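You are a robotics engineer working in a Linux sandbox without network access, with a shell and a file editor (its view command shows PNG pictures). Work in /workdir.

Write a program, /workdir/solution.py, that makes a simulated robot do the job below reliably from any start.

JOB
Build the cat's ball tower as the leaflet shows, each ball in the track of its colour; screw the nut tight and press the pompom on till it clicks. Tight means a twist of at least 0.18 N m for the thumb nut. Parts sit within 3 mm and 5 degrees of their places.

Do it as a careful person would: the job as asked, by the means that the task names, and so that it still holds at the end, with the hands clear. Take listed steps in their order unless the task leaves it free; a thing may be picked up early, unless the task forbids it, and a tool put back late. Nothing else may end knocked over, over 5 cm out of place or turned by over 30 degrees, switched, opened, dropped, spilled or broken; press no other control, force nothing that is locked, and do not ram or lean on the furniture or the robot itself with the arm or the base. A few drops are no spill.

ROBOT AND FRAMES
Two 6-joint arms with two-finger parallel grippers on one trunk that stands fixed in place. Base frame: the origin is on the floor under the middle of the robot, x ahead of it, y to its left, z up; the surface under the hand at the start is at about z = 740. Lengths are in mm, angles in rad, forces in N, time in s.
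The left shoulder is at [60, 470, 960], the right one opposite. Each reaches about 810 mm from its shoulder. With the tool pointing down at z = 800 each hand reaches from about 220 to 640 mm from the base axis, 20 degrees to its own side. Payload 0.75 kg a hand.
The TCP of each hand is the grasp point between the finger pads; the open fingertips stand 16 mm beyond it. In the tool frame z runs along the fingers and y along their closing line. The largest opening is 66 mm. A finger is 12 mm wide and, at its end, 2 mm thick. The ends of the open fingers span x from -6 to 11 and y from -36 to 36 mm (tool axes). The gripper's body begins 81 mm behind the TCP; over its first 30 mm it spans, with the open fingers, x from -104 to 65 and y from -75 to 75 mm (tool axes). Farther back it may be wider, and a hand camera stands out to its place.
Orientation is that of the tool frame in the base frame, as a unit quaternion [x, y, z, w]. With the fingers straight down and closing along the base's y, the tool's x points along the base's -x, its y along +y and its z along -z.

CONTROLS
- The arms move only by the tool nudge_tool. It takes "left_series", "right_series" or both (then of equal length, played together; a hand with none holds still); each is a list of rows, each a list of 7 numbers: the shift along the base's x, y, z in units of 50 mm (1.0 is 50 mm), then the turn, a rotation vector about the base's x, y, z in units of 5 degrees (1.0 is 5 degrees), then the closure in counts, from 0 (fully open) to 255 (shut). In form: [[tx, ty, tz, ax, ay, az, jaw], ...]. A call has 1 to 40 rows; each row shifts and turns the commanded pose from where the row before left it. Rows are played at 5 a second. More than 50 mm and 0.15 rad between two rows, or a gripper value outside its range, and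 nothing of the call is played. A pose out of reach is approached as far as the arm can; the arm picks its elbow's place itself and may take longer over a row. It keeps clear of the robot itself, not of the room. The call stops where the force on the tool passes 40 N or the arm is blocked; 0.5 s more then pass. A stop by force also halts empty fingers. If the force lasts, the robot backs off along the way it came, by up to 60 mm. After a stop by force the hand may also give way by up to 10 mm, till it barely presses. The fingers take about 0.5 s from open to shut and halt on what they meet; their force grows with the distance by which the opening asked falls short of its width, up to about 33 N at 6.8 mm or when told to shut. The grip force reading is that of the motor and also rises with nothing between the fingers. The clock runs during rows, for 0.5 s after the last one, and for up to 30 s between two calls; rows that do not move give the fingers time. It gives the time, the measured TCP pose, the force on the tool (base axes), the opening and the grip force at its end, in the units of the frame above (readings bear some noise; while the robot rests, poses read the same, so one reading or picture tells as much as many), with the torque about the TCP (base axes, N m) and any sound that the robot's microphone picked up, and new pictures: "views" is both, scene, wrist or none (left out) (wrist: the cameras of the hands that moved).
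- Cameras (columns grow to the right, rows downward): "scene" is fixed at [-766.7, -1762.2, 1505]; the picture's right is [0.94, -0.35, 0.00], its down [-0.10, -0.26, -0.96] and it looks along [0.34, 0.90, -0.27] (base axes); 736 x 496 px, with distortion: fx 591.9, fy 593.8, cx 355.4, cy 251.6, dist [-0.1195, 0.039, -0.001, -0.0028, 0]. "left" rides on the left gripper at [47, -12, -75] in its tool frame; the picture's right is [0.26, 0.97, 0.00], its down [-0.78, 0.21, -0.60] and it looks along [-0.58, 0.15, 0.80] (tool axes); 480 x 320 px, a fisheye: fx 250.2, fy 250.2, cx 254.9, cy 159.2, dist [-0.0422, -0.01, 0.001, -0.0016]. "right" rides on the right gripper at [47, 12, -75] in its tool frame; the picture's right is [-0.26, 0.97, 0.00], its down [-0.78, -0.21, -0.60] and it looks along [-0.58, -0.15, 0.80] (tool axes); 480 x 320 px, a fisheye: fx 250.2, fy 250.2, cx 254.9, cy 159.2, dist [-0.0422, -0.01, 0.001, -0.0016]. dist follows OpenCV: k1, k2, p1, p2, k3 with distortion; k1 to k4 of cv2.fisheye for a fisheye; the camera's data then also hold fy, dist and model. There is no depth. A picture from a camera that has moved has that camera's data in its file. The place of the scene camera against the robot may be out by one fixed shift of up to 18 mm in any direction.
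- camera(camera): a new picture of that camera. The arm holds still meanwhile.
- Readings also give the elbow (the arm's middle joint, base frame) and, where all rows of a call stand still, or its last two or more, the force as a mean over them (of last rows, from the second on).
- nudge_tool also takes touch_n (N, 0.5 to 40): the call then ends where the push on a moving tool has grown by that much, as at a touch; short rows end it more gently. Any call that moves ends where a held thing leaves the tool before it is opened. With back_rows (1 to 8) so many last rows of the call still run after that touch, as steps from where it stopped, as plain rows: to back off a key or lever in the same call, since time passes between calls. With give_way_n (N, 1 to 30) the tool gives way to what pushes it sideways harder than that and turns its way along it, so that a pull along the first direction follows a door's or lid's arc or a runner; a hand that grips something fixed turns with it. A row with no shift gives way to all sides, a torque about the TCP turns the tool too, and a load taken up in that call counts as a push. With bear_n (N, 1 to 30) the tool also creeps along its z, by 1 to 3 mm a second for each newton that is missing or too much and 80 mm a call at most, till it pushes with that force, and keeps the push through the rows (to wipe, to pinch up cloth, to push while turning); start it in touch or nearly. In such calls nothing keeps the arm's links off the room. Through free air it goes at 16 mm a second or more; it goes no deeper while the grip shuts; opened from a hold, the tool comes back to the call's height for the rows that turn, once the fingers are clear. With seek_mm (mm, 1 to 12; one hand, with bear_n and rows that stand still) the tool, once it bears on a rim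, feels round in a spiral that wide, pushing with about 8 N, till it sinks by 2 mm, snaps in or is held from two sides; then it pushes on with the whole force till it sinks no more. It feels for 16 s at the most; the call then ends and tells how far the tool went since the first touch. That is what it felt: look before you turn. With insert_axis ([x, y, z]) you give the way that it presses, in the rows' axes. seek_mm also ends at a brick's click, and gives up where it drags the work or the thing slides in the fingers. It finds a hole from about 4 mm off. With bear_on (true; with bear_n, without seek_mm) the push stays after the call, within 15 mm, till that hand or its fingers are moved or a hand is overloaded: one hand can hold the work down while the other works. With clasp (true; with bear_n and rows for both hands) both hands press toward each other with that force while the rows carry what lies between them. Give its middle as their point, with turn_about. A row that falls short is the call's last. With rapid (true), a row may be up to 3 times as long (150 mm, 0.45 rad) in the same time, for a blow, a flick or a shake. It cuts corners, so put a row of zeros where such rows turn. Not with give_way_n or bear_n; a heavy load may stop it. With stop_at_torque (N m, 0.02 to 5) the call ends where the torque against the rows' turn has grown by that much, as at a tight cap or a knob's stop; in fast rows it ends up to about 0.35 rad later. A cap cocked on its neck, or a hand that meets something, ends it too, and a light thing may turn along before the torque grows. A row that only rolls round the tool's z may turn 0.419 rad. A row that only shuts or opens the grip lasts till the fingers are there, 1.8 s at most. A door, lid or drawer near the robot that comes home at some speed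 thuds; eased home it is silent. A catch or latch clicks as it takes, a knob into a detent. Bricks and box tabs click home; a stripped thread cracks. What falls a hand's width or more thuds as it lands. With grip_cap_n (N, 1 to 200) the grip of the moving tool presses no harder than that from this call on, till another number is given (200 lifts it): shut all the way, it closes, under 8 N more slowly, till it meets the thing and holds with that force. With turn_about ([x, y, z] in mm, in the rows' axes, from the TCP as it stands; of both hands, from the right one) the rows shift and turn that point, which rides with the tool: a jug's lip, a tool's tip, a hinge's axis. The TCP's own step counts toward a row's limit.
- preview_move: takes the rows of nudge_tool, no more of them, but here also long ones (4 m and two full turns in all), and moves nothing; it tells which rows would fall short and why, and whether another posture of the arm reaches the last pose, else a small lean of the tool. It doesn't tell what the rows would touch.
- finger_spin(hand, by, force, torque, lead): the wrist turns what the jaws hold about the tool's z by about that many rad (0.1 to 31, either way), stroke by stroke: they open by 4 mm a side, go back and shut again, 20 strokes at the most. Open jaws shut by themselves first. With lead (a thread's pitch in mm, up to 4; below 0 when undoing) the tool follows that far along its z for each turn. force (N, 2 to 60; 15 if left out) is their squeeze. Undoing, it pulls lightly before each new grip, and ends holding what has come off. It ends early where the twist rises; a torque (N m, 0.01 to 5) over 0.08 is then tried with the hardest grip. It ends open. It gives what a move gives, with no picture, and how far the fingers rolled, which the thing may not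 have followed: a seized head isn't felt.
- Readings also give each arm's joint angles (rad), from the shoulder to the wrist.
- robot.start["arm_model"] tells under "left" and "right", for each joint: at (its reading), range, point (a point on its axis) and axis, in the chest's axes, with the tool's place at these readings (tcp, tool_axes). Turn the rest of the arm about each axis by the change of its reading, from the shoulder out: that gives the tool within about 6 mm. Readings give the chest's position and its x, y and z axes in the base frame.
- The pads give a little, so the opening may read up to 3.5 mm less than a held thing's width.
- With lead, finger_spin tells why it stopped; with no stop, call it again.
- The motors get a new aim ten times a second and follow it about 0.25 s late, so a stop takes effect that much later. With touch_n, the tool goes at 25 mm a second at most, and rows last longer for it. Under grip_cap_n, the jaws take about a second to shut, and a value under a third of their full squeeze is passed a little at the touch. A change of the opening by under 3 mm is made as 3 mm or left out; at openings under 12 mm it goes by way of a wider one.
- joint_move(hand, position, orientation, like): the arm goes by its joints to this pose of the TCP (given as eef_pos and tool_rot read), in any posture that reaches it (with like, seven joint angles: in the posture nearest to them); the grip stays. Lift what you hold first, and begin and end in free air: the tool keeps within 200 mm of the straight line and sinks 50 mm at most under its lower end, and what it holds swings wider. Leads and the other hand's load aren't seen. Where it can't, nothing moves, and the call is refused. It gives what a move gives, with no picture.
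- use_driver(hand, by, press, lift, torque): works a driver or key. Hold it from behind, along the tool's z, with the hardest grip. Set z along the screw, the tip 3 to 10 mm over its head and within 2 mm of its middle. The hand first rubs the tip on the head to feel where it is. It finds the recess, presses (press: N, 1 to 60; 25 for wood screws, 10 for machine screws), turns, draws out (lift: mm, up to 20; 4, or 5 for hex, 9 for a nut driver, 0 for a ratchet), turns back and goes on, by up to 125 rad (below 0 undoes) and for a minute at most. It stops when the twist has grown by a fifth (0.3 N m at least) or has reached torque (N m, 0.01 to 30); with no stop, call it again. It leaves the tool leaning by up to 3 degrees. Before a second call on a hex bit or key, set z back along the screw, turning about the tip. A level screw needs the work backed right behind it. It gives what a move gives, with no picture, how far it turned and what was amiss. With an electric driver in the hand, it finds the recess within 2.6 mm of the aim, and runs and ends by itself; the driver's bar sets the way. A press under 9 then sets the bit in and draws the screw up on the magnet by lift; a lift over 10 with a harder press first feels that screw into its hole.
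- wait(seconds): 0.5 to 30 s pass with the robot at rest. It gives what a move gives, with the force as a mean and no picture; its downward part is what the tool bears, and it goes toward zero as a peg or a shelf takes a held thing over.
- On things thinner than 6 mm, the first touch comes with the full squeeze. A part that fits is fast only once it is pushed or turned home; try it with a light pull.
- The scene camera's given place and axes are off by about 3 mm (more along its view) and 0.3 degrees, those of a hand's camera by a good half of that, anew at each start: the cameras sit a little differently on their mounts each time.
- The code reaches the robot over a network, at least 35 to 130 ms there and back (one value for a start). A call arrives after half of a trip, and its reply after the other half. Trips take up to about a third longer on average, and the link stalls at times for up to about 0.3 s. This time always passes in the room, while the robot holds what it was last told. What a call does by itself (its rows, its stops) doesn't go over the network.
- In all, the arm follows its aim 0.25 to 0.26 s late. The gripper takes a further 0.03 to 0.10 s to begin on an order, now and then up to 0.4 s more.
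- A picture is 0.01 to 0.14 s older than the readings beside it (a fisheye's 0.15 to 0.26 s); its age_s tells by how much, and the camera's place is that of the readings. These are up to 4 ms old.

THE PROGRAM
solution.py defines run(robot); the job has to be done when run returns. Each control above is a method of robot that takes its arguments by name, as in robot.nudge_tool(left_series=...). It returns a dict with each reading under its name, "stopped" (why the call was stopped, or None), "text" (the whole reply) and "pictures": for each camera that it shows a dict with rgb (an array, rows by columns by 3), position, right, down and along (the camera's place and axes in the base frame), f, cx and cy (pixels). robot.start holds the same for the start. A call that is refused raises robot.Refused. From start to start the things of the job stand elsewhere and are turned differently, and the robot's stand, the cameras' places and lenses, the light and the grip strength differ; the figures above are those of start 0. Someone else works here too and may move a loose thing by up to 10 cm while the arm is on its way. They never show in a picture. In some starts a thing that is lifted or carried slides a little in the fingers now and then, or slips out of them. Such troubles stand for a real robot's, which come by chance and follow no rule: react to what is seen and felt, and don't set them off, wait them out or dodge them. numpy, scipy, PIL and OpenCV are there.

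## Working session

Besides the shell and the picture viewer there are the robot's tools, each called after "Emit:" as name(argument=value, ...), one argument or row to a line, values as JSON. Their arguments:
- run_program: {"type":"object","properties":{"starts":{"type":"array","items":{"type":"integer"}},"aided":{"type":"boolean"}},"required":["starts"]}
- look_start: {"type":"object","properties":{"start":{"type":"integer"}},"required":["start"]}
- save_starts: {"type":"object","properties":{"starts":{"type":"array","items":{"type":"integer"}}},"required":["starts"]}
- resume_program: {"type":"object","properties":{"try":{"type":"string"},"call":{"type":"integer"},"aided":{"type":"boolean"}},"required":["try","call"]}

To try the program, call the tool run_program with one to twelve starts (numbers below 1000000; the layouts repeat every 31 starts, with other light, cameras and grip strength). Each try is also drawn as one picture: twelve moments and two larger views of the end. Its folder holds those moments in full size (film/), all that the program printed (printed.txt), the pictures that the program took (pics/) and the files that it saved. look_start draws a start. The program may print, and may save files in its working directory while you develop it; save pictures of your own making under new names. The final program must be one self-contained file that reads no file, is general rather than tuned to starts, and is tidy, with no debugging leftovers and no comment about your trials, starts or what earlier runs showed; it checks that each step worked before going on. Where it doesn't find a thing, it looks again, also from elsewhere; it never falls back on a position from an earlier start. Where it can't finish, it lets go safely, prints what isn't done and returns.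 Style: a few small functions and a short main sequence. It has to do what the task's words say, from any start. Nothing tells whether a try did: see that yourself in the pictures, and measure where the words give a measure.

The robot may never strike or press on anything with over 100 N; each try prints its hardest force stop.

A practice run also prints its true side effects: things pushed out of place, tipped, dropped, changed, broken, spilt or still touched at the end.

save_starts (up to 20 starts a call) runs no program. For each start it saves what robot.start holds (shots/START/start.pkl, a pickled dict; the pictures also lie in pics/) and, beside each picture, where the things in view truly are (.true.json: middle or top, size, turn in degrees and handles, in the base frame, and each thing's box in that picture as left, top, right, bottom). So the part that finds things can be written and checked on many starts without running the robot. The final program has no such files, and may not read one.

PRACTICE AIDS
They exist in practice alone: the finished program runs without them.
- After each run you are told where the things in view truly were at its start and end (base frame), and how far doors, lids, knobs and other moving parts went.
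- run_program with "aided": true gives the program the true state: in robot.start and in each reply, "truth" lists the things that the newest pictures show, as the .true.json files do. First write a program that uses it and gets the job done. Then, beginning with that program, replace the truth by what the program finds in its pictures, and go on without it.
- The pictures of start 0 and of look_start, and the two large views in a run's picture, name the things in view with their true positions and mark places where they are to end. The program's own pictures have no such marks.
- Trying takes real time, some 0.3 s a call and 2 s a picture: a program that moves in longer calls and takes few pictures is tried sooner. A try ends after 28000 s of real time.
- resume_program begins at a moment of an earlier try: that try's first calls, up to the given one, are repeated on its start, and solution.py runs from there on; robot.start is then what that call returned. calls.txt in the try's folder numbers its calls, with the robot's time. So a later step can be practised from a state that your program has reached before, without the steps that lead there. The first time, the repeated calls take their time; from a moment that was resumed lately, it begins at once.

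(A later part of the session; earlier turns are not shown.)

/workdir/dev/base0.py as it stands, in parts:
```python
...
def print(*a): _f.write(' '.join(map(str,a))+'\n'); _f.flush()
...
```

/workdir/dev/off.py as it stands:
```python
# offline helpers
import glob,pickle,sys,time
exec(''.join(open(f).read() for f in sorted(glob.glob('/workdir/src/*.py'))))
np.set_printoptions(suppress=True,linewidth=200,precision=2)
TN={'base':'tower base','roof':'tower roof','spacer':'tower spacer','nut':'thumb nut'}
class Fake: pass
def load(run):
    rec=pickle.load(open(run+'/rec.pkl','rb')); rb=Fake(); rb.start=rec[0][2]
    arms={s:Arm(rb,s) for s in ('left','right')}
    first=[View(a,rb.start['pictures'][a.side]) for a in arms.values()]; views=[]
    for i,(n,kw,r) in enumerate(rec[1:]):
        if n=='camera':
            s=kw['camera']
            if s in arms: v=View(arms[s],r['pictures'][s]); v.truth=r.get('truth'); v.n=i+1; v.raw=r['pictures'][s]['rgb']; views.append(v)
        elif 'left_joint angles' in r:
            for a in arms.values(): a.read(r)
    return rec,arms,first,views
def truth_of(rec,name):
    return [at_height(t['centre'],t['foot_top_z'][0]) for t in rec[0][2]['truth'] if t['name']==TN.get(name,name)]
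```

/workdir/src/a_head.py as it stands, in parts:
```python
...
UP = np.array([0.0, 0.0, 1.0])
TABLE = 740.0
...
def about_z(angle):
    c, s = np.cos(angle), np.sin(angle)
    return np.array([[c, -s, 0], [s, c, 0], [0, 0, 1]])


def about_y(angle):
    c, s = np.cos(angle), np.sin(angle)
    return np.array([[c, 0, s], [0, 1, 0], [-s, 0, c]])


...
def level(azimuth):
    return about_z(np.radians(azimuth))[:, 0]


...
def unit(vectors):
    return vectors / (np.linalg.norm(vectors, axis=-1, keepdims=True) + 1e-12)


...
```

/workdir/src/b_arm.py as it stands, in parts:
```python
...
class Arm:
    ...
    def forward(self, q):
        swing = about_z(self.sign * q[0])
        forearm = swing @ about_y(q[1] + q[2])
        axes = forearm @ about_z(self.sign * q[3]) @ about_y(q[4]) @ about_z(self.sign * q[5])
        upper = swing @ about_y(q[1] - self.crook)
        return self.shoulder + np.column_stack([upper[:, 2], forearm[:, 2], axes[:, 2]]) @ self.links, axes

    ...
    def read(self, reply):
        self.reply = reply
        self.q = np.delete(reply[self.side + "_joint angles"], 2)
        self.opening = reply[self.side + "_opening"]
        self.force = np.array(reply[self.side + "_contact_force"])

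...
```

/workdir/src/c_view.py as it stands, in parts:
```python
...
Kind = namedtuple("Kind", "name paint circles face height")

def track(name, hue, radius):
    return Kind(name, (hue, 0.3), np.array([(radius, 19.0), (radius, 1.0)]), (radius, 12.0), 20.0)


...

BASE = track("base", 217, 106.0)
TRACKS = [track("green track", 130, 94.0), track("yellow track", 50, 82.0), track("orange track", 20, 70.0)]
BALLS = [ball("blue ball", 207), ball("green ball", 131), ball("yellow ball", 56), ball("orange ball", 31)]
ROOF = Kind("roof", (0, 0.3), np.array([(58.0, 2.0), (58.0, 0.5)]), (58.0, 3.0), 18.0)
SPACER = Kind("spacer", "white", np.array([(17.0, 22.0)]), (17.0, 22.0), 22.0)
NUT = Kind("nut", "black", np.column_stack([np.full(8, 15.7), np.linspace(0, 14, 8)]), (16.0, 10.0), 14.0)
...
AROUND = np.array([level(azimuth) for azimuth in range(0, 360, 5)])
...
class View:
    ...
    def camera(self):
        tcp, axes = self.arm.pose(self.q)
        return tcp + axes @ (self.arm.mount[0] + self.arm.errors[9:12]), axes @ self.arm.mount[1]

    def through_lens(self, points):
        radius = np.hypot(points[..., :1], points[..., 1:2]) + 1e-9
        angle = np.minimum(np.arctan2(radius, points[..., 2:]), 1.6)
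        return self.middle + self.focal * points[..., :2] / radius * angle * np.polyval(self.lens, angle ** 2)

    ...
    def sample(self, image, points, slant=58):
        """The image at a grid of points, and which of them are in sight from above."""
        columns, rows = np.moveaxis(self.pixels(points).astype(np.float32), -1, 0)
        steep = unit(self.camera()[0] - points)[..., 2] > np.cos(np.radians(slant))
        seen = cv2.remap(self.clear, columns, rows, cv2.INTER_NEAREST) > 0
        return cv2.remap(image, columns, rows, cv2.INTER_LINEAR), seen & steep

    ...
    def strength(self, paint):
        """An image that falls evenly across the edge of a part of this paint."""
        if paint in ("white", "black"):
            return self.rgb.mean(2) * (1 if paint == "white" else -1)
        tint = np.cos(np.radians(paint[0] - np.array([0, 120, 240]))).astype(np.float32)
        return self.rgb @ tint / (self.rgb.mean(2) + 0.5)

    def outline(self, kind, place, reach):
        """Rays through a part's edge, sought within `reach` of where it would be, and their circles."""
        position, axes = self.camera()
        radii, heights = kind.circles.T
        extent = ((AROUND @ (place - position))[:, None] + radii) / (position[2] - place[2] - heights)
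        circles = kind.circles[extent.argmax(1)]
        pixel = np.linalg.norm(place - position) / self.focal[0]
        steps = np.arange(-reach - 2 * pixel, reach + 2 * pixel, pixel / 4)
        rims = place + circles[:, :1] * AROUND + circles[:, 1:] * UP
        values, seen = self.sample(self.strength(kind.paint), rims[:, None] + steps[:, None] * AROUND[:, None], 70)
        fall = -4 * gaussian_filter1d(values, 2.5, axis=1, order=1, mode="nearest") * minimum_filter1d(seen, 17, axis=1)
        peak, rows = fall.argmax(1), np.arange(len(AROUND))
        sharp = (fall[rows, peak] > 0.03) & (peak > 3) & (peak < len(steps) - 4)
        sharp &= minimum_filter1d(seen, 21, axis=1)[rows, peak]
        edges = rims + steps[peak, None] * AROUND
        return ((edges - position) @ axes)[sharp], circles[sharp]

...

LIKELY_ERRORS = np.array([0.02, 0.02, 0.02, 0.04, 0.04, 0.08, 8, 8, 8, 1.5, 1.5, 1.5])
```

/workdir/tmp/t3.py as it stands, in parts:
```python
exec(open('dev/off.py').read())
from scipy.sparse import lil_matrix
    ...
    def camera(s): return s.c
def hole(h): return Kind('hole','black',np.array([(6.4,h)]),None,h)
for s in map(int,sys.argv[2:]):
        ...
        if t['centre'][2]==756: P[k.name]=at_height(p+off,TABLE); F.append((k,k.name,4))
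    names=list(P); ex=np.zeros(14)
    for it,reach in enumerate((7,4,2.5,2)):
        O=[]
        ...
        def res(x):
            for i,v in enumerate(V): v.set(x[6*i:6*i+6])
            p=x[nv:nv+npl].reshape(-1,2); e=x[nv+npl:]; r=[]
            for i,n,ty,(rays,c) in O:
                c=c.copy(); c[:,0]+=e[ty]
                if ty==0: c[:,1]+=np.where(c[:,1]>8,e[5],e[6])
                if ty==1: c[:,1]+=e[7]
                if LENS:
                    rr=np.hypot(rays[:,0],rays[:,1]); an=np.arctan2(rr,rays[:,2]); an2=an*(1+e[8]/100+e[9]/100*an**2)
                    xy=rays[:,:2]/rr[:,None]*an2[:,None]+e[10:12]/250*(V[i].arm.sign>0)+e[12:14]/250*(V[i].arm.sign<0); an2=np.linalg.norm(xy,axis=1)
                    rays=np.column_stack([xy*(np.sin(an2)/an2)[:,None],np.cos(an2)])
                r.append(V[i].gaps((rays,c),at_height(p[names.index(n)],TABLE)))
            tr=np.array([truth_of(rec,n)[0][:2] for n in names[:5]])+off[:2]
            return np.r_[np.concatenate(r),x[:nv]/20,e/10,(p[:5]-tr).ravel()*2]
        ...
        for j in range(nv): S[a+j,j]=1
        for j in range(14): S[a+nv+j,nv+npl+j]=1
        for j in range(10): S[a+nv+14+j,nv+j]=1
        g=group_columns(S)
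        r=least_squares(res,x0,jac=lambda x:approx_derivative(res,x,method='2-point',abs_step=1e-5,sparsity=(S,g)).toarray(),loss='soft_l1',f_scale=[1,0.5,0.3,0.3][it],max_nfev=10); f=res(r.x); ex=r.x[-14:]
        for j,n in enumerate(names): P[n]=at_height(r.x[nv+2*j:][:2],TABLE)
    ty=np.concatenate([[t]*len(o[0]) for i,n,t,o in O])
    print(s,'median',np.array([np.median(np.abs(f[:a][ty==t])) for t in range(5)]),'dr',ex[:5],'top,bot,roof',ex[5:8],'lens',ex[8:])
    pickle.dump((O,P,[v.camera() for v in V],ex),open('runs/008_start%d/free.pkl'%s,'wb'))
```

View /workdir/tmp/m.png

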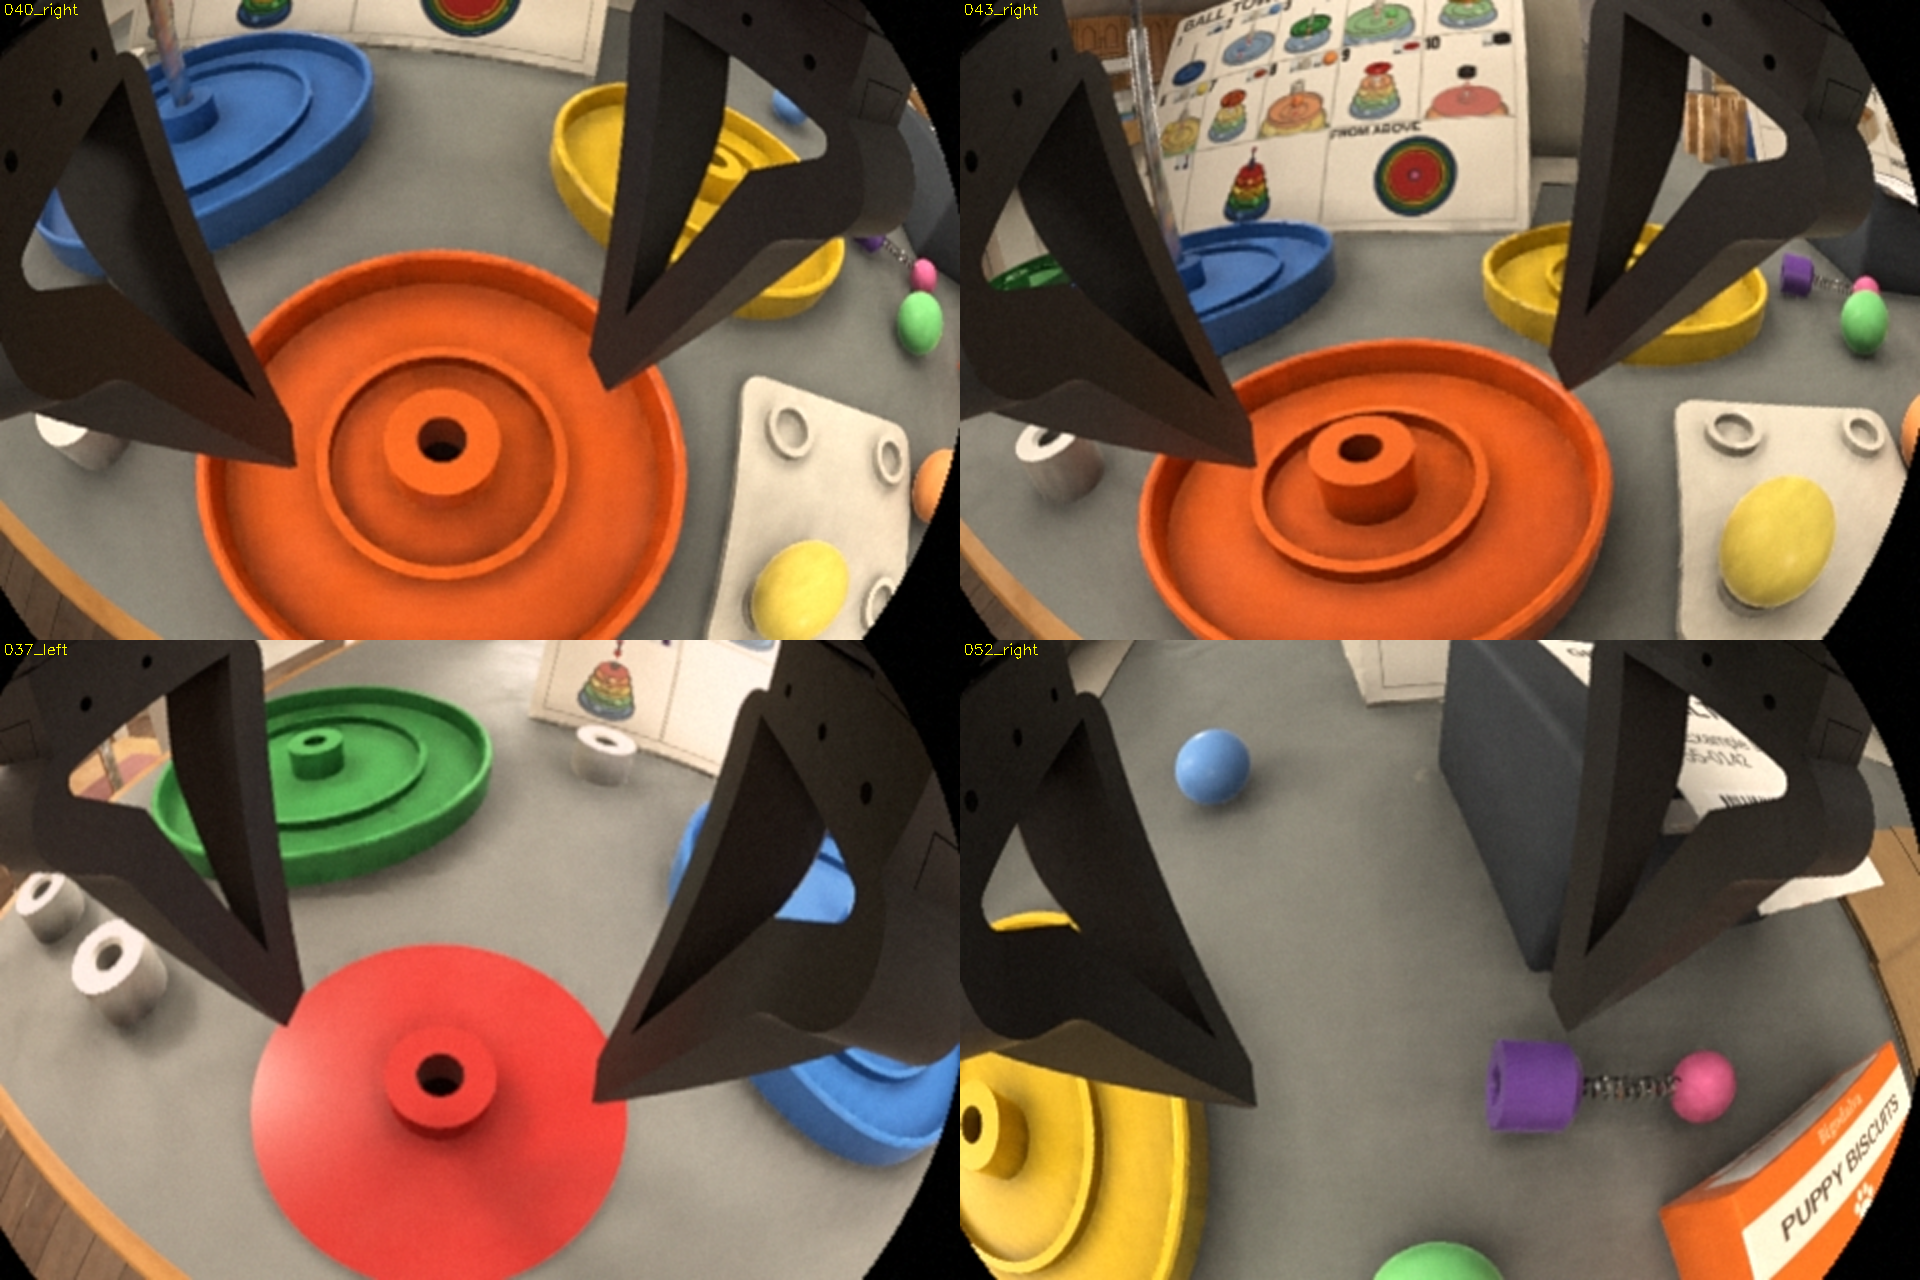

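```bash
cd /workdir && cat > tmp/t4.py <<'E'
exec(open('dev/off.py').read())
im=np.full((5*170,1400,3),255,np.uint8)
for j in range(5):
    for d in range(-3,4): im[j*170+85-d*20,:]=200 if d else 90
    cv2.putText(im,DISCS[j].name,(5,j*170+20),0,0.6,(0,0,0))
im[:,900]=0; im[:,1150]=150
for s,col in zip((13,1,3),((255,0,0),(0,150,0),(0,0,255))):
    O,P,C,ex=pickle.load(open('runs/008_start%d/free.pkl'%s,'rb'))
    for i,n,ty,(rays,c) in O:
        if ty>1: continue
        j=[k.name for k in DISCS].index(n); pos,axes=C[i]; r=rays@axes.T
        h=pos+r*((TABLE+c[:,1]-pos[2])/r[:,2])[:,None]-P[n]; u=unit(h*[1,1,0])
        d=np.clip(np.hypot(h[:,0],h[:,1])-c[:,0],-4,4); sl=(r*u).sum(1)/-r[:,2]; az=np.degrees(np.arctan2(u[:,1],u[:,0]))
        for a,b,e in zip(az,sl,d):
            cv2.circle(im,(int(1150+b*150),int(j*170+85-e*20)),1,col,-1)
            if abs(b)<0.45: cv2.circle(im,(int(450+a*2.45),int(j*170+85-e*20)),1,col,-1)
cv2.imwrite('tmp/m.png',im)
E
python tmp/t4.py
```

```text
(no output)
```

View /workdir/tmp/m.png

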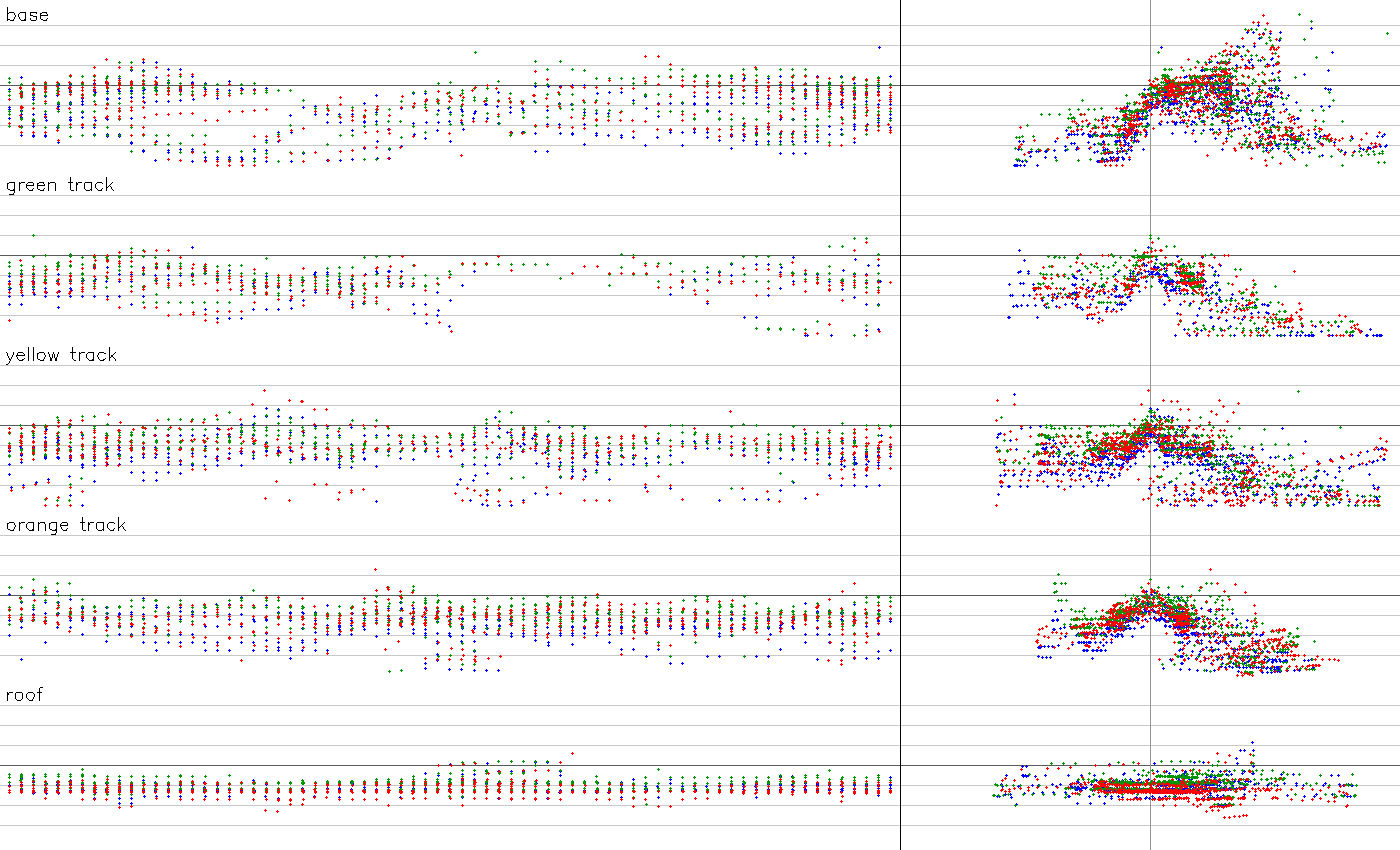

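```bash
cd /workdir && python - <<'E'
s=open('src/c_view.py').read()
s=s.replace("""def track(name, hue, radius):
    return Kind(name, (hue, 0.3), np.array([(radius, 19.0), (radius, 1.0)]), (radius, 12.0), 20.0)""","""def track(name, hue, radius, rim=16.0, foot=2.0):
    return Kind(name, (hue, 0.3), np.array([(radius - 0.6, rim), (radius - 0.6, foot)]), (radius, 12.0), 20.0)""")
s=s.replace('track("base", 217, 106.0)','track("base", 217, 106.0, 19.0, 4.0)').replace("[(58.0, 2.0), (58.0, 0.5)]","[(57.0, 2.0), (57.0, 0.5)]")
open('src/c_view.py','w').write(s)
s=open('tmp/t3.py').read()
s=s.replace("ex=np.zeros(14)","ex=np.zeros(NE)").replace("def hole","KN=np.array([-1,-0.5,-0.2,0,0.2,0.5,0.9,1.4]); NE=14+16\ndef hole")
s=s.replace("""                if ty==0: c[:,1]+=np.where(c[:,1]>8,e[5],e[6])
""","""                if ty==0:
                    pos,axes=V[i].camera(); rw=rays@axes.T; u=unit((pos+rw*((TABLE+c[:,1]-pos[2])/rw[:,2])[:,None]-P[n])*[1,1,0]); sl=(rw*u).sum(1)/-rw[:,2]
                    c[:,0]+=np.interp(sl,KN,e[14:22] if n=='base' else e[22:30])-e[0]
""").replace("range(14)","range(NE)").replace("a+nv+14+j","a+nv+NE+j").replace("r.x[-14:]","r.x[-NE:]").replace("'lens',ex[8:])","'lens',ex[8:14],'\\n  base',ex[14:22],'track',ex[22:])")
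open('tmp/t3.py','w').write(s)
E
(python tmp/t3.py 0 13 1 3 8 11 14 > tmp/o1.txt &  sleep 1; sed 's/free.pkl/free2.pkl/' tmp/t3.py > tmp/t3b.py; python tmp/t3b.py 1 13 1 3 > tmp/o2.txt; wait); cat tmp/o1.txt tmp/o2.txt
```

```text
13 median [0.21 0.08 0.13 0.13 0.16] dr [-0.    0.53 -0.53  0.33  0.4 ] top,bot,roof [0.   0.   0.47] lens [-0.  0.  0. -0. -0.  0.] 
  base [-0.96 -0.77 -1.19  0.72  1.48  2.51  2.18  2.65] track [ 1.08  0.13  0.    1.04  0.75 -0.94 -3.   -2.9 ]
1 median [0.2  0.09 0.17 0.13 0.24] dr [-0.    0.53 -0.79  0.32  0.65] top,bot,roof [-0.   -0.    0.46] lens [-0.  0. -0. -0. -0. -0.] 
  base [-1.2  -0.15 -0.79  0.85  1.65  2.5   1.54  2.67] track [ 1.71  0.33  0.12  0.91  0.88 -0.35 -2.67 -3.15]
3 median [0.21 0.09 0.16 0.14 0.2 ] dr [ 0.    0.53 -0.74  0.42  1.05] top,bot,roof [-0.   -0.    0.18] lens [-0.  0.  0. -0.  0.  0.] 
  base [-1.56  0.25 -0.7   1.22  2.06  2.88  2.3   4.2 ] track [ 1.07  0.31  0.44  1.12  1.12 -1.45 -2.68 -3.09]
8 median [0.21 0.1  0.13 0.12 0.21] dr [-0.    0.44 -0.58  0.26  0.62] top,bot,roof [-0.    0.    0.18] lens [ 0. -0. -0. -0. -0. -0.] 
  base [-1.52 -0.07 -1.27  0.69  1.48  2.53  1.83  2.9 ] track [ 2.    0.08 -0.02  1.    0.97 -0.61 -3.3  -2.91]
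11 median [0.19 0.08 0.13 0.13 0.19] dr [ 0.    0.39 -0.55  0.22  0.52] top,bot,roof [-0.   0.   0.5] lens [-0.  0. -0. -0. -0. -0.] 
  base [-2.   -0.4  -1.38  0.41  1.26  2.21  0.69  2.77] track [ 1.5  -0.02 -0.4   0.8   0.83  0.02 -3.37 -3.37]
14 median [0.24 0.08 0.14 0.18 0.23] dr [ 0.    0.55 -0.6   0.5   0.82] top,bot,roof [ 0.   -0.    0.13] lens [-0. -0.  0. -0. -0.  0.] 
  base [-1.21 -0.44 -1.21  0.88  1.75  2.72  2.53  2.91] track [ 1.23  0.41  0.52  1.2  -0.23 -2.55 -2.81 -3.14]
13 median [0.19 0.09 0.12 0.14 0.2 ] dr [ 0.    0.44 -0.47  0.31  0.44] top,bot,roof [0.  0.  0.3] lens [-0.58  0.36  0.37  0.62 -0.25  0.12] 
  base [-0.44 -0.57 -1.02  0.71  1.69  1.71  0.88 -2.15] track [ 1.    0.07 -0.07  1.06  0.75 -0.84 -2.15 -2.49]
1 median [0.19 0.1  0.15 0.13 0.18] dr [ 0.    0.4  -0.63  0.3   0.52] top,bot,roof [-0.    0.   -0.15] lens [-2.73  2.09  0.46 -0.74  0.31 -1.1 ] 
  base [ 0.9  -0.39 -0.94  0.48  1.3   1.2  -0.28  0.48] track [ 1.02  0.21  0.04  0.82  0.81 -0.62 -1.75 -2.14]
3 median [0.21 0.11 0.21 0.22 0.14] dr [ 0.    0.34 -0.72  0.56  1.04] top,bot,roof [0.   0.   0.04] lens [-3.98  4.26  1.1   0.67 -0.69 -1.46] 
  base [ 1.    0.44 -0.88  0.43  1.39 -0.48 -4.58 -0.42] track [ 3.58 -0.1  -0.35  0.78  0.7  -1.02 -1.96  0.35]
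```

```bash
cd /workdir && cat > tmp/t5.py <<'E'
exec(open('dev/off.py').read())
# unwrap rims: rows = radial offset, columns = azimuth
rows=[]
s=13
rec,arms,first,views=load('runs/008_start%d'%s)
O,P,C,ex=pickle.load(open('runs/008_start%d/free.pkl'%s,'rb'))
W=np.array([level(a) for a in np.arange(0,360,0.5)]); st=np.arange(8,-10,-0.2)
for i,k in ((0,TRACKS[0]),(3,BASE),(4,TRACKS[2]),(12,BASE),(12,TRACKS[1]),(10,TRACKS[1])):
    v=views[i]; v.camera=lambda c=C[i]:c
    pts=P[k.name]+(k.face[0]+st)[:,None,None]*W+k.circles[0,1]*UP
    a,_=v.sample(v.raw,pts); tint=np.cos(np.radians(k.paint[0]-np.array([0,120,240]))).astype(np.float32)
    b,_=v.sample(v.strength(k.paint),pts); c,_=v.sample(v.rgb@tint,pts)
    g=lambda x:np.repeat(np.clip(x/x.max()*255,0,255).astype(np.uint8)[...,None],3,2)
    r=np.hstack([a[...,::-1],g(b),g(c)]); r[40,::6]=(255,0,255); r[-2:]=0; rows.append(r)
cv2.imwrite('tmp/m.png',np.vstack(rows))
E
python tmp/t5.py
```

```text
(no output)
```

View /workdir/tmp/m.png

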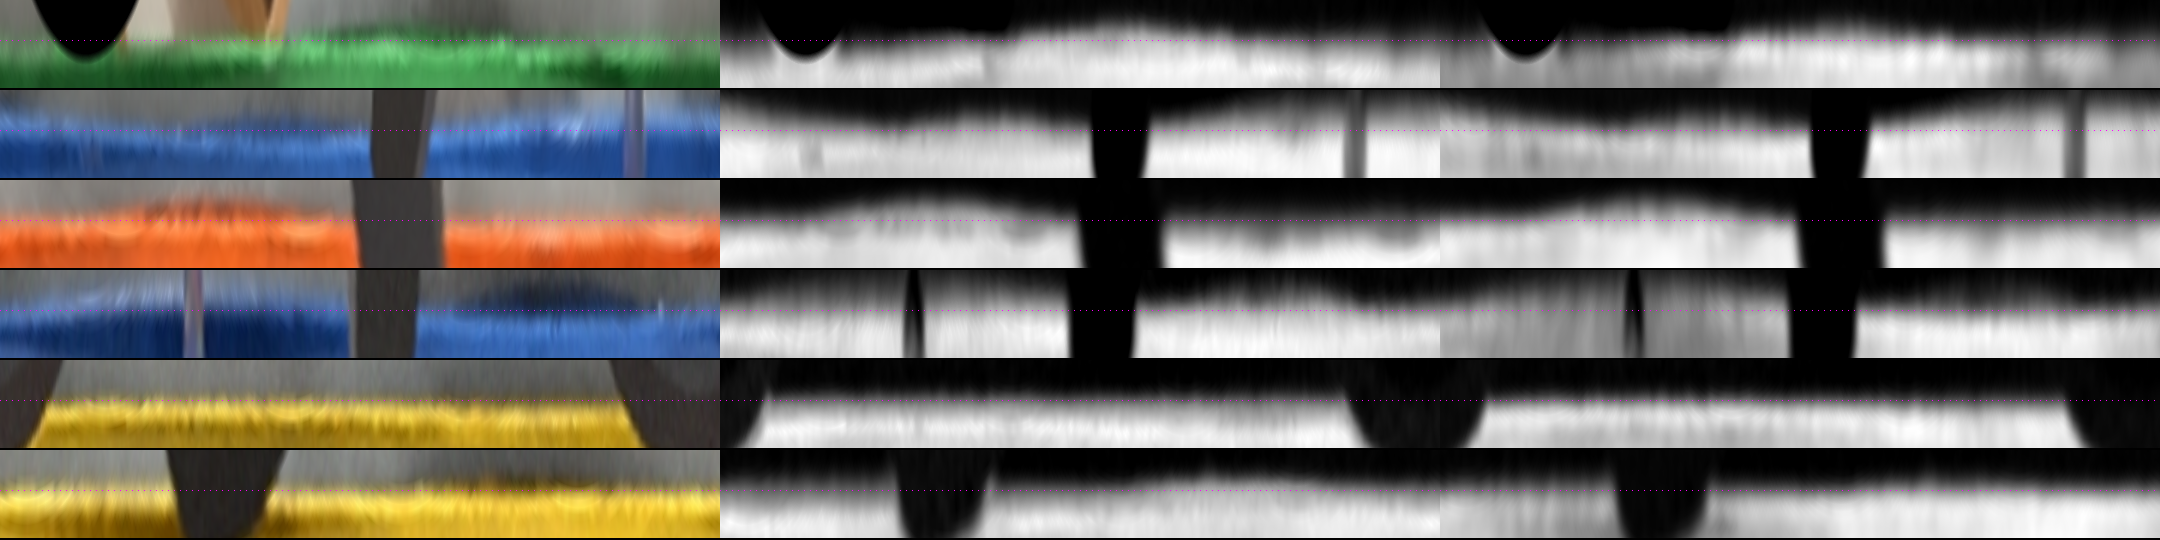

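```bash
cd /workdir && sed -i 's|return self.rgb @ tint / (self.rgb.mean(2) + 0.5)|return self.rgb @ tint|; s|track("base", 217, 106.0, 19.0, 4.0)|track("base", 217, 106.0, 22.0, 4.0)|; s|(57.0, 2.0), (57.0, 0.5)|(57.6, 2.0), (57.6, 0.5)|' src/c_view.py && sed -i 's/(7,4,2.5,2)/(7,5,4,4)/' tmp/t3.py && (python tmp/t3.py 0 13 1 3 > tmp/o1.txt & python tmp/t3.py 0 8 11 14 > tmp/o2.txt; wait); cat tmp/o1.txt tmp/o2.txt
```

```text
13 median [0.13 0.08 0.13 0.15 0.37] dr [-0.    0.26 -0.51  0.41  0.08] top,bot,roof [-0.   -0.    0.59] lens [-0. -0.  0. -0.  0.  0.] 
  base [-0.41 -1.03 -2.23  0.69  1.01  1.76  2.55  4.86] track [ 1.41  0.39 -0.61  0.82  0.98  0.84  0.83  0.5 ]
1 median [0.13 0.07 0.15 0.12 0.14] dr [-0.    0.19 -0.78  0.32 -0.05] top,bot,roof [ 0.   -0.    0.35] lens [-0. -0. -0.  0. -0. -0.] 
  base [ 1.21 -0.32 -2.04  0.61  0.97  1.41  1.87  2.89] track [ 1.6   0.45 -0.78  0.6   0.66  0.71  0.5  -0.1 ]
3 median [0.15 0.09 0.16 0.13 0.17] dr [-0.    0.2  -0.73  0.44  0.38] top,bot,roof [-0.   -0.    0.17] lens [ 0. -0.  0.  0.  0.  0.] 
  base [ 0.67  0.01 -2.13  0.9   1.08  1.59  2.17  3.59] track [ 1.25  0.3  -0.55  0.63  0.7   0.83  0.72 -0.53]
8 median [0.14 0.11 0.11  nan  nan] dr [ 0.    0.12 -0.58  0.    0.  ] top,bot,roof [ 0.   -0.    0.17] lens [-0.  0. -0. -0.  0. -0.] 
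  base [ 0.39 -0.62 -2.83  0.4   0.74  1.32  1.72  2.28] track [ 1.5   0.19 -1.08  0.59  0.6   0.74  0.91  0.05]
11 median [0.14 0.08 0.15 0.14 0.15] dr [-0.    0.17 -0.54  0.3   0.01] top,bot,roof [-0.   -0.    0.52] lens [-0.  0. -0.  0.  0. -0.] 
  base [ 0.19 -0.64 -2.4   0.4   0.74  1.48  1.76  2.21] track [ 1.64  0.14 -1.38  0.6   0.67  0.76  0.8  -0.2 ]
14 median [0.17 0.09 0.14 0.16 0.1 ] dr [ 0.    0.27 -0.59  0.52 -0.04] top,bot,roof [0.   0.   0.22] lens [ 0.  0.  0. -0.  0.  0.] 
  base [ 1.55 -0.26 -2.68  0.76  1.03  1.64  2.23  2.9 ] track [ 1.23  0.39 -0.19  0.57  0.67  0.48  0.08 -0.77]
numpy/_core/fromnumeric.py:3860: RuntimeWarning: Mean of empty slice.
  return _methods._mean(a, axis=axis, dtype=dtype,
numpy/_core/_methods.py:144: RuntimeWarning: invalid value encountered in scalar divide
  ret = ret.dtype.type(ret / rcount)
```

```bash
cd /workdir && python - <<'E'
s=open('src/c_view.py').read()
s=s.replace("[(radius - 0.6, rim), (radius - 0.6, foot)]","[(radius, rim), (radius, 1.0)]").replace("rim=16.0, foot=2.0","rim=16.0").replace("106.0, 22.0, 4.0","106.0, 23.8").replace("[(57.6, 2.0), (57.6, 0.5)]","[(57.8, 2.3)]")
s=s.replace("""        edges = rims""","""        if len(radii) == 2:
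            slant = -(unit(rims - position) * AROUND).sum(1)
            sharp &= (slant < 0.02) | (slant > 0.42)
        edges = rims""")
open('src/c_view.py','w').write(s)
E
(python tmp/t3.py 0 13 1 3 > tmp/o1.txt & python tmp/t3.py 0 8 11 14 > tmp/o2.txt 2>/dev/null; wait); cat tmp/o1.txt tmp/o2.txt | head -4
cat > tmp/t6.py <<'E'
exec(open('dev/off.py').read())
def frames(a,q):
    s=a.sign; B=about_z(s*q[0]); F=B@about_y(q[1]+q[2]); G=F@about_z(s*q[3]); R=G@about_y(q[4])@about_z(s*q[5])
    S=a.shoulder; E=S+a.links[0]*(B@about_y(q[1]-a.crook))[:,2]; W=E+a.links[1]*F[:,2]
    return [S,S,E,W,W,W],[UP*s,B[:,1],B[:,1],F[:,2]*s,G[:,1],R[:,2]*s],W+a.links[2]*R[:,2],R
def grav(a,q):
    o,ax,p,R=frames(a,q); S,E,W=o[0],o[2],o[3]
    ms=[(0.8,(S+E)/2+0.2*(E-S),1),(0.32,E+(W-E)*0.35,2),(0.41,E+(W-E)*.85,3),(0.115,W+45*R[:,2],4),(0.75,W+100*R[:,2]-20*R[:,0],5)]
    return np.array([sum(np.cross(c-o[j],-UP*9.81*m)@ax[j]/1000 for m,c,k in ms if k>=j) for j in range(6)])
GR={'q':(6,3),'base':(3,10),'mount':(3,2),'mrot':(3,.3),'grav':(6,1),'brot':(3,1),'sign':(6,.5),'gain':(6,1),'trot':(3,2),'tpos':(3,8),'lag':(6,1),'dir':(6,.5),'link':(2,3)}
for s in map(int,sys.argv[2:]):
  rec,arms,first,views=load('runs/008_start%d'%s)
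  O,P,C,ex=pickle.load(open('runs/008_start%d/free.pkl'%s,'rb'))
  for a in arms.values():
    idx=[i for i,v in enumerate(views) if v.arm is a]; D=[]
    for i in idx:
        v=views[i]; oo=[(n,o) for j,n,ty,o in O if j==i and ty in (0,1,3)]
        rays=np.vstack([o[0] for n,o in oo]); c=np.vstack([o[1] for n,o in oo]); pl=np.vstack([[P[n]]*len(o[0]) for n,o in oo])
        hist=[np.delete(r[a.side+'_joint angles'],2) for n,k,r in rec[:v.n] if a.side+'_joint angles' in r]; d=np.zeros(6)
        for h0,h1 in zip(hist,hist[1:]): d=np.clip(d+(h1-h0)/0.004,-1,1)
        D.append((v,grav(a,v.q),rays,c,pl,d))
    def gaps(pos,axes,rays,c,pl):
        r=rays@axes.T; h=r*((TABLE+c[:,1]-pos[2])/r[:,2])[:,None]; sp=(pos+h-pl)*[1,1,0]; L=np.linalg.norm(sp,axis=1); d=np.linalg.norm(h,axis=1)
        return (L-c[:,0])*np.sqrt(1-((sp*h).sum(1)/L/d)**2)*250/d
    print(s,a.side,'free',np.minimum(np.abs(np.concatenate([gaps(*C[i],*d[2:5]) for i,d in zip(idx,D)])),2).mean().round(3))
    for combo in sys.argv[1].split(','):
        use=combo.split('+'); sig=np.concatenate([[GR[u][1]]*GR[u][0] for u in use])
        def res(y):
            p={u:np.zeros(GR[u][0]) for u in GR}; k=0
            for u in use: p[u]=(y*sig)[k:k+GR[u][0]]; k+=GR[u][0]
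            o=[]; Rb=Rotation.from_rotvec(p['brot']/57.3).as_matrix(); Rt=Rotation.from_rotvec(p['trot']/57.3).as_matrix(); Rm=Rotation.from_rotvec(p['mrot']/57.3).as_matrix()
            for v,g,rays,c,pl,d in D:
                q=v.q+(p['q']+p['grav']*g+p['sign']*np.tanh(g*10)+p['gain']*v.q+p['dir']*d)/57.3
                L=list(a.links); a.links=[L[0]+p['link'][0],L[1]+p['link'][1],L[2]]; t,R=a.forward(q); a.links=L
                t=t+R@p['tpos']; R=R@Rt
                pos=Rb@(t+R@(a.mount[0]+p['mount'])-a.shoulder)+a.shoulder+p['base']
                o.append(gaps(pos,Rb@R@Rm@a.mount[1],rays,c,pl))
            return np.r_[np.concatenate(o),y]
        r=least_squares(res,np.zeros(len(sig)),loss='soft_l1',f_scale=0.5,max_nfev=20)
        print('  ',combo.ljust(24),np.minimum(np.abs(r.fun[:-len(sig)]),2).mean().round(3),(r.x*sig).round(1))
E
python tmp/t6.py q+base+mount,q+base+grav,q+base+brot,q+base+sign,q+base+gain,q+base+dir,q+base+trot+tpos,q+base+link 13 1
```

```text
13 median [0.1  0.09 0.12 0.13 0.14] dr [-0.    0.13 -0.52  0.34 -0.08] top,bot,roof [ 0.  -0.  -0.6] lens [ 0.  0.  0. -0. -0.  0.] 
  base [-3.65 -2.37 -7.01  0.03 -0.12 -0.11  0.    0.23] track [-0.56 -0.44 -2.49 -0.02  0.08  0.02 -0.23 -0.47]
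1 median [0.11 0.08 0.14 0.12 0.14] dr [-0.    0.16 -0.79  0.32 -0.03] top,bot,roof [-0.    0.   -0.67] lens [-0.  0. -0. -0.  0.  0.] 
  base [-3.16 -1.79 -4.94  0.06 -0.04 -0.11 -0.31 -0.4 ] track [-0.13 -0.41 -0.59 -0.02  0.04  0.08 -0.18 -0.67]
13 left free 0.179
   q+base+mount             0.214 [ 0.4  0.2  0.3 -1.1 -0.7 -2.6  6.   5.1  3.9  0.   0.1 -2. ]
   q+base+grav              0.227 [ 0.4 -0.1 -0.  -1.1 -0.8 -2.6  5.9  5.3  5.1  0.   0.   0.1  0.4  0.3  0. ]
   q+base+brot              0.273 [ 0.3  1.1 -0.1 -1.2 -0.9 -2.6  2.3  6.5  7.2 -0.2 -0.4 -0. ]
   q+base+sign              0.24 [ 0.3  0.4  0.2 -1.1 -0.9 -2.6  4.8  5.7  6.8 -0.   0.   0.   0.1  0.2  0. ]
   q+base+gain              0.213 [ 0.3 -0.1  1.1 -1.2 -0.7 -2.7  5.7  4.5  3.9  0.  -0.2 -0.4 -0.2 -0.1 -0. ]
   q+base+dir               0.273 [ 0.3  0.8 -0.1 -1.2 -0.8 -2.6  3.6  6.6  9.  -0.  -0.  -0.  -0.  -0.  -0. ]
   q+base+trot+tpos         0.206 [ 0.4  0.1  0.4 -1.1 -0.7 -2.   6.4  5.3  2.8  0.1  0.   0.6  0.2  0.7 -2.6]
   q+base+link              0.267 [ 0.3  0.7 -0.  -1.2 -0.9 -2.6  4.2  5.1  9.  -1.4 -1. ]
13 right free 0.212
   q+base+mount             0.26 [-0.9  0.1 -0.2  3.  -2.4  2.6 -4.9  3.9 -2.3 -1.4  1.7 -0.5]
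   q+base+grav              0.281 [-1.   0.3 -0.1  3.2 -2.5  2.3 -4.6  3.4 -1.9 -0.  -0.   0.   0.5  0.5 -0. ]
   q+base+brot              0.358 [-0.9  0.2 -0.1  3.1 -2.6  2.4 -5.8  2.9 -0.3 -0.1  0.1 -0.1]
   q+base+sign              0.281 [-1.1 -0.  -0.   3.2 -2.5  2.3 -4.9  3.4 -2.8  0.  -0.  -0.   0.1  0.1 -0. ]
   q+base+gain              0.28 [-1.   0.3  0.   3.2 -2.2  2.3 -5.2  3.  -1.9 -0.1 -0.4 -0.2 -0.2 -0.2 -0. ]
   q+base+dir               0.352 [-1.   0.3 -0.1  3.1 -2.6  2.4 -5.9  2.6 -0.8 -0.  -0.  -0.   0.   0.  -0. ]
   q+base+trot+tpos         0.249 [-0.9 -0.  -0.2  3.  -2.3  1.9 -4.6  3.8 -3.1 -0.1 -0.1  0.6 -0.9  1.  -0.2]
   q+base+link              0.355 [-1.   0.3 -0.2  3.1 -2.6  2.4 -6.1  2.8  0.  -1.   0.5]
1 left free 0.159
   q+base+mount             0.195 [ 0.1 -0.4  0.6 -0.2 -0.  -0.3  5.5  2.7 -1.9  3.1  2.1 -4.8]
   q+base+grav              0.24 [ 0.3 -0.4 -1.4 -0.4 -0.1  0.   5.   1.9  3.8  0.  -0.   0.5  0.1 -0.   0.1]
   q+base+brot              0.259 [ 0.2  1.5 -0.2 -0.5 -0.2  0.   2.5  5.7  7.  -0.9 -0.4 -0. ]
   q+base+sign              0.26 [ 0.3 -0.3  0.6 -0.4 -0.3  0.1  4.9  2.9  4.7 -0.  -0.   0.   0.   0.2  3.6]
   q+base+gain              0.237 [ 0.2 -0.5  1.3 -0.4 -0.   0.   4.9  1.7  4.1  0.  -0.1 -0.3  0.  -0.2 -0. ]
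   q+base+dir               0.268 [ 0.3 -0.1  0.4 -0.5 -0.2  0.   3.6  3.2  5.  -0.1 -0.1 -0.1 -0.  -0.1  0. ]
   q+base+trot+tpos         0.178 [ 0.  -0.3  0.5 -0.2 -0.1 -0.2  5.4  2.6 -0.8 -0.1  0.1  0.1  2.6  1.8 -5.1]
   q+base+link              0.242 [ 0.2  0.2  0.  -0.5 -0.2 -0.   4.2  1.7  8.  -3.4 -1.9]
1 right free 0.208
   q+base+mount             0.236 [-0.3 -0.1  0.1  1.2 -1.8 -3.5 -3.3  1.1 -0.7 -3.1  1.3  2.4]
   q+base+grav              0.309 [-0.4  0.   0.3  1.4 -1.8 -3.7 -3.   0.4 -4.  -0.  -0.  -0.1  0.3  0.2  0. ]
   q+base+brot              0.317 [-0.4 -0.   0.1  1.4 -1.9 -3.7 -2.9 -0.  -3.3  0.1  0.1 -0. ]
   q+base+sign              0.301 [-0.5 -0.2  0.1  1.4 -1.8 -3.7 -3.2  0.6 -5.2 -0.  -0.   0.   0.1  0.   0. ]
   q+base+gain              0.291 [-0.3  0.3 -0.2  1.4 -1.7 -3.7 -3.8 -0.5 -3.9 -0.2 -0.3 -0.  -0.2 -0.1  0.1]
   q+base+dir               0.307 [-0.4  0.   0.1  1.4 -2.  -3.7 -3.6 -0.1 -3.7 -0.1 -0.   0.   0.   0.   0. ]
   q+base+trot+tpos         0.233 [-0.3 -0.1  0.1  1.2 -1.8 -2.7 -3.3  1.1 -0.2 -0.   0.1 -0.7 -3.5  1.3  2.4]
   q+base+link              0.318 [-0.4 -0.2  0.3  1.4 -1.9 -3.7 -3.4  0.2 -3.1 -0.2  1.5]
numpy/_core/fromnumeric.py:3860: RuntimeWarning: Mean of empty slice.
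  return _methods._mean(a, axis=axis, dtype=dtype,
numpy/_core/_methods.py:144: RuntimeWarning: invalid value encountered in scalar divide
  ret = ret.dtype.type(ret / rcount)
```

```bash
cd /workdir && python - <<'E'
s=open('src/c_view.py').read()
s=s.replace("[(radius, rim), (radius, 1.0)]","[(radius, rim), (radius, rim - 15 - 4 * (rim > 20))]").replace("[(57.8, 2.3)]","[(57.9, 1.8)]").replace("[(17.0, 22.0)]","[(17.3, 22.0)]")
s=s.replace("[0.02, 0.02, 0.02, 0.04, 0.04, 0.08, 8, 8, 8, 1.5, 1.5, 1.5]","[0.012, 0.012, 0.012, 0.04, 0.04, 0.06, 4, 4, 4, 3, 3, 3]")
open('src/c_view.py','w').write(s)
E
python tmp/t1.py | grep -v far; cat > tmp/t7.py <<'E'
exec(open('dev/off.py').read())
rows=[]
for s in (1,3,8,11,13,14):
    rec,arms,first,views=load('runs/008_start%d'%s); row=[]
    for a in arms.values():
        V=[v for v in views if v.arm is a]; im=np.percentile([v.raw.max(2) for v in V],70,axis=0).astype(np.uint8)
        for sg in (-1,1):
            pts=np.array([(-5,0,16),(7,0,16),(7,2,16),(-5,2,16),(-6,0,0),(11,0,0)],float); pts[:,1]=(pts[:,1]+33)*sg
            px=V[0].through_lens((pts-a.mount[0])@a.mount[1]); c=px[:4].mean(0)
            M=np.array([[5,0,120-5*c[0]],[0,5,100-5*c[1]]]); o=cv2.cvtColor(cv2.warpAffine(im,M,(240,240),flags=cv2.INTER_CUBIC),cv2.COLOR_GRAY2BGR)
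            for p in px: cv2.circle(o,tuple((M@[*p,1]).astype(int).tolist()),2,(0,0,255),-1)
            row.append(o)
        print(s,a.side,a.mount[0])
    rows.append(np.hstack(row))
cv2.imwrite('tmp/m.png',np.vstack([np.hstack(rows[i:i+2]) for i in (0,2,4)]))
E
python tmp/t7.py
```

```text
1 [(np.float32(0.99), array([  3.17, -18.  ,   0.  ]))]
  n 47 time 1.4 1.5 rms 0.203 0.127
   [-0.31 -0.3   0.41 -0.23 -0.02 -0.28] [ 0.81  0.92 -1.    2.74  1.94 -4.28]
   [ 0.08 -0.01 -0.01  1.23 -1.72 -3.46] [-0.81 -0.92 -1.02 -2.99  1.34  1.99]
   [array([-0.31,  4.95]), array([0.7 , 3.03]), array([1.58, 3.94]), array([3.87, 4.36]), array([3.11, 4.1 ])]
   per sighting [0.15 0.18 0.49] [0.61 0.74 1.24]
3 [(np.float32(0.97), array([3.17, 6.5 , 0.  ]))]
  n 48 time 1.4 1.7 rms 0.246 0.166
   [ 0.82  0.08  0.21 -2.73 -0.24 -1.23] [-2.76  0.61 -0.12 -0.56  2.52  0.92]
   [-0.52 -0.07 -0.01  2.11  1.78 -0.77] [ 2.76 -0.61 -0.34  3.24 -0.25 -2.46]
   [array([-4.02,  2.35]), array([-3.97,  2.92]), array([-3.81,  3.33]), array([-3.52,  3.21]), array([-3.49,  2.72])]
   per sighting [0.24 0.21 0.73] [0.91 1.24 2.28]
8 [(np.float32(0.98), array([-5.67,  5.5 ,  0.  ]))]
  n 45 time 1.4 1.6 rms 0.241 0.168
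   [-0.66 -0.35  0.15  2.36  1.34  0.96] [ 0.94  1.31 -0.58  1.23  1.01 -2.97]
   [-0.21  0.07  0.31  1.04  1.01  0.88] [-0.94 -1.31  1.95 -1.98  2.57 -0.27]
   [array([-5.08,  1.47]), array([-5.19,  1.68]), array([-5.62,  0.28]), array([-5.73, -0.07]), array([-5.84,  1.02])]
   per sighting [0.15 0.24 0.39] [0.46 0.74 1.14]
11 [(np.float32(0.97), array([20.83, 11.33,  0.  ]))]
  n 45 time 1.4 1.4 rms 0.214 0.116
   [-0.87 -0.26  0.23  3.51 -0.1  -2.17] [ 2.7   0.85 -0.16 -1.58  1.36 -3.02]
   [ 0.44  0.1  -0.3  -1.9  -0.34 -3.56] [-2.7  -0.86 -2.02  0.9  -0.23  0.52]
   [array([ 0.52, -2.96]), array([ 1.19, -2.17]), array([ 1.08, -1.87]), array([ 0.14, -1.84]), array([ 0.02, -3.2 ])]
   per sighting [0.13 0.2  0.39] [0.3  0.69 0.94]
13 []
  n 42 time 1.5 1.6 rms 0.221 0.126
   [-0.29  0.19  0.31 -1.12 -0.71 -2.63] [ 0.13  0.9   3.94  0.07  0.09 -1.89]
   [-0.23  0.03 -0.29  2.95 -2.28  2.69] [-0.13 -0.9  -4.36 -0.79  1.9  -1.41]
   [array([1.03, 8.45]), array([3.42, 7.13]), array([4.95, 7.7 ]), array([7.27, 7.22]), array([8.36, 7.9 ])]
   per sighting [0.17 0.15 0.59] [0.65 1.05 1.37]
14 [(np.float32(0.98), array([  3.17, -17.  ,   0.  ]))]
  n 43 time 1.4 1.5 rms 0.247 0.155
   [ 0.27 -0.15  0.41 -1.84  0.43 -1.6 ] [-0.99  0.66  0.29 -0.61  1.02 -0.3 ]
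   [-0.22  0.12  0.12  1.72  0.08 -0.97] [ 0.99 -0.66  0.43 -1.43  2.4  -2.24]
   [array([-4.3 ,  3.45]), array([-3.18,  3.23]), array([-3.13,  3.69]), array([-2.18,  2.  ]), array([-1.9 ,  3.61])]
   per sighting [0.2  0.23 0.63] [0.63 1.53 2.52]
1 left [ 47.72 -13.3  -74.4 ]
1 right [ 47.27  12.83 -75.63]
3 left [ 47.62 -13.14 -74.54]
3 right [ 47.13  13.02 -75.56]
8 left [ 47.18 -11.61 -73.91]
8 right [ 46.86  11.85 -75.32]
11 left [ 46.41 -13.   -74.45]
11 right [ 47.57  12.43 -75.5 ]
13 left [ 47.9  -12.65 -74.4 ]
13 right [ 46.65  12.91 -75.62]
14 left [ 47.84 -13.14 -74.48]
14 right [ 47.02  12.92 -75.73]
```

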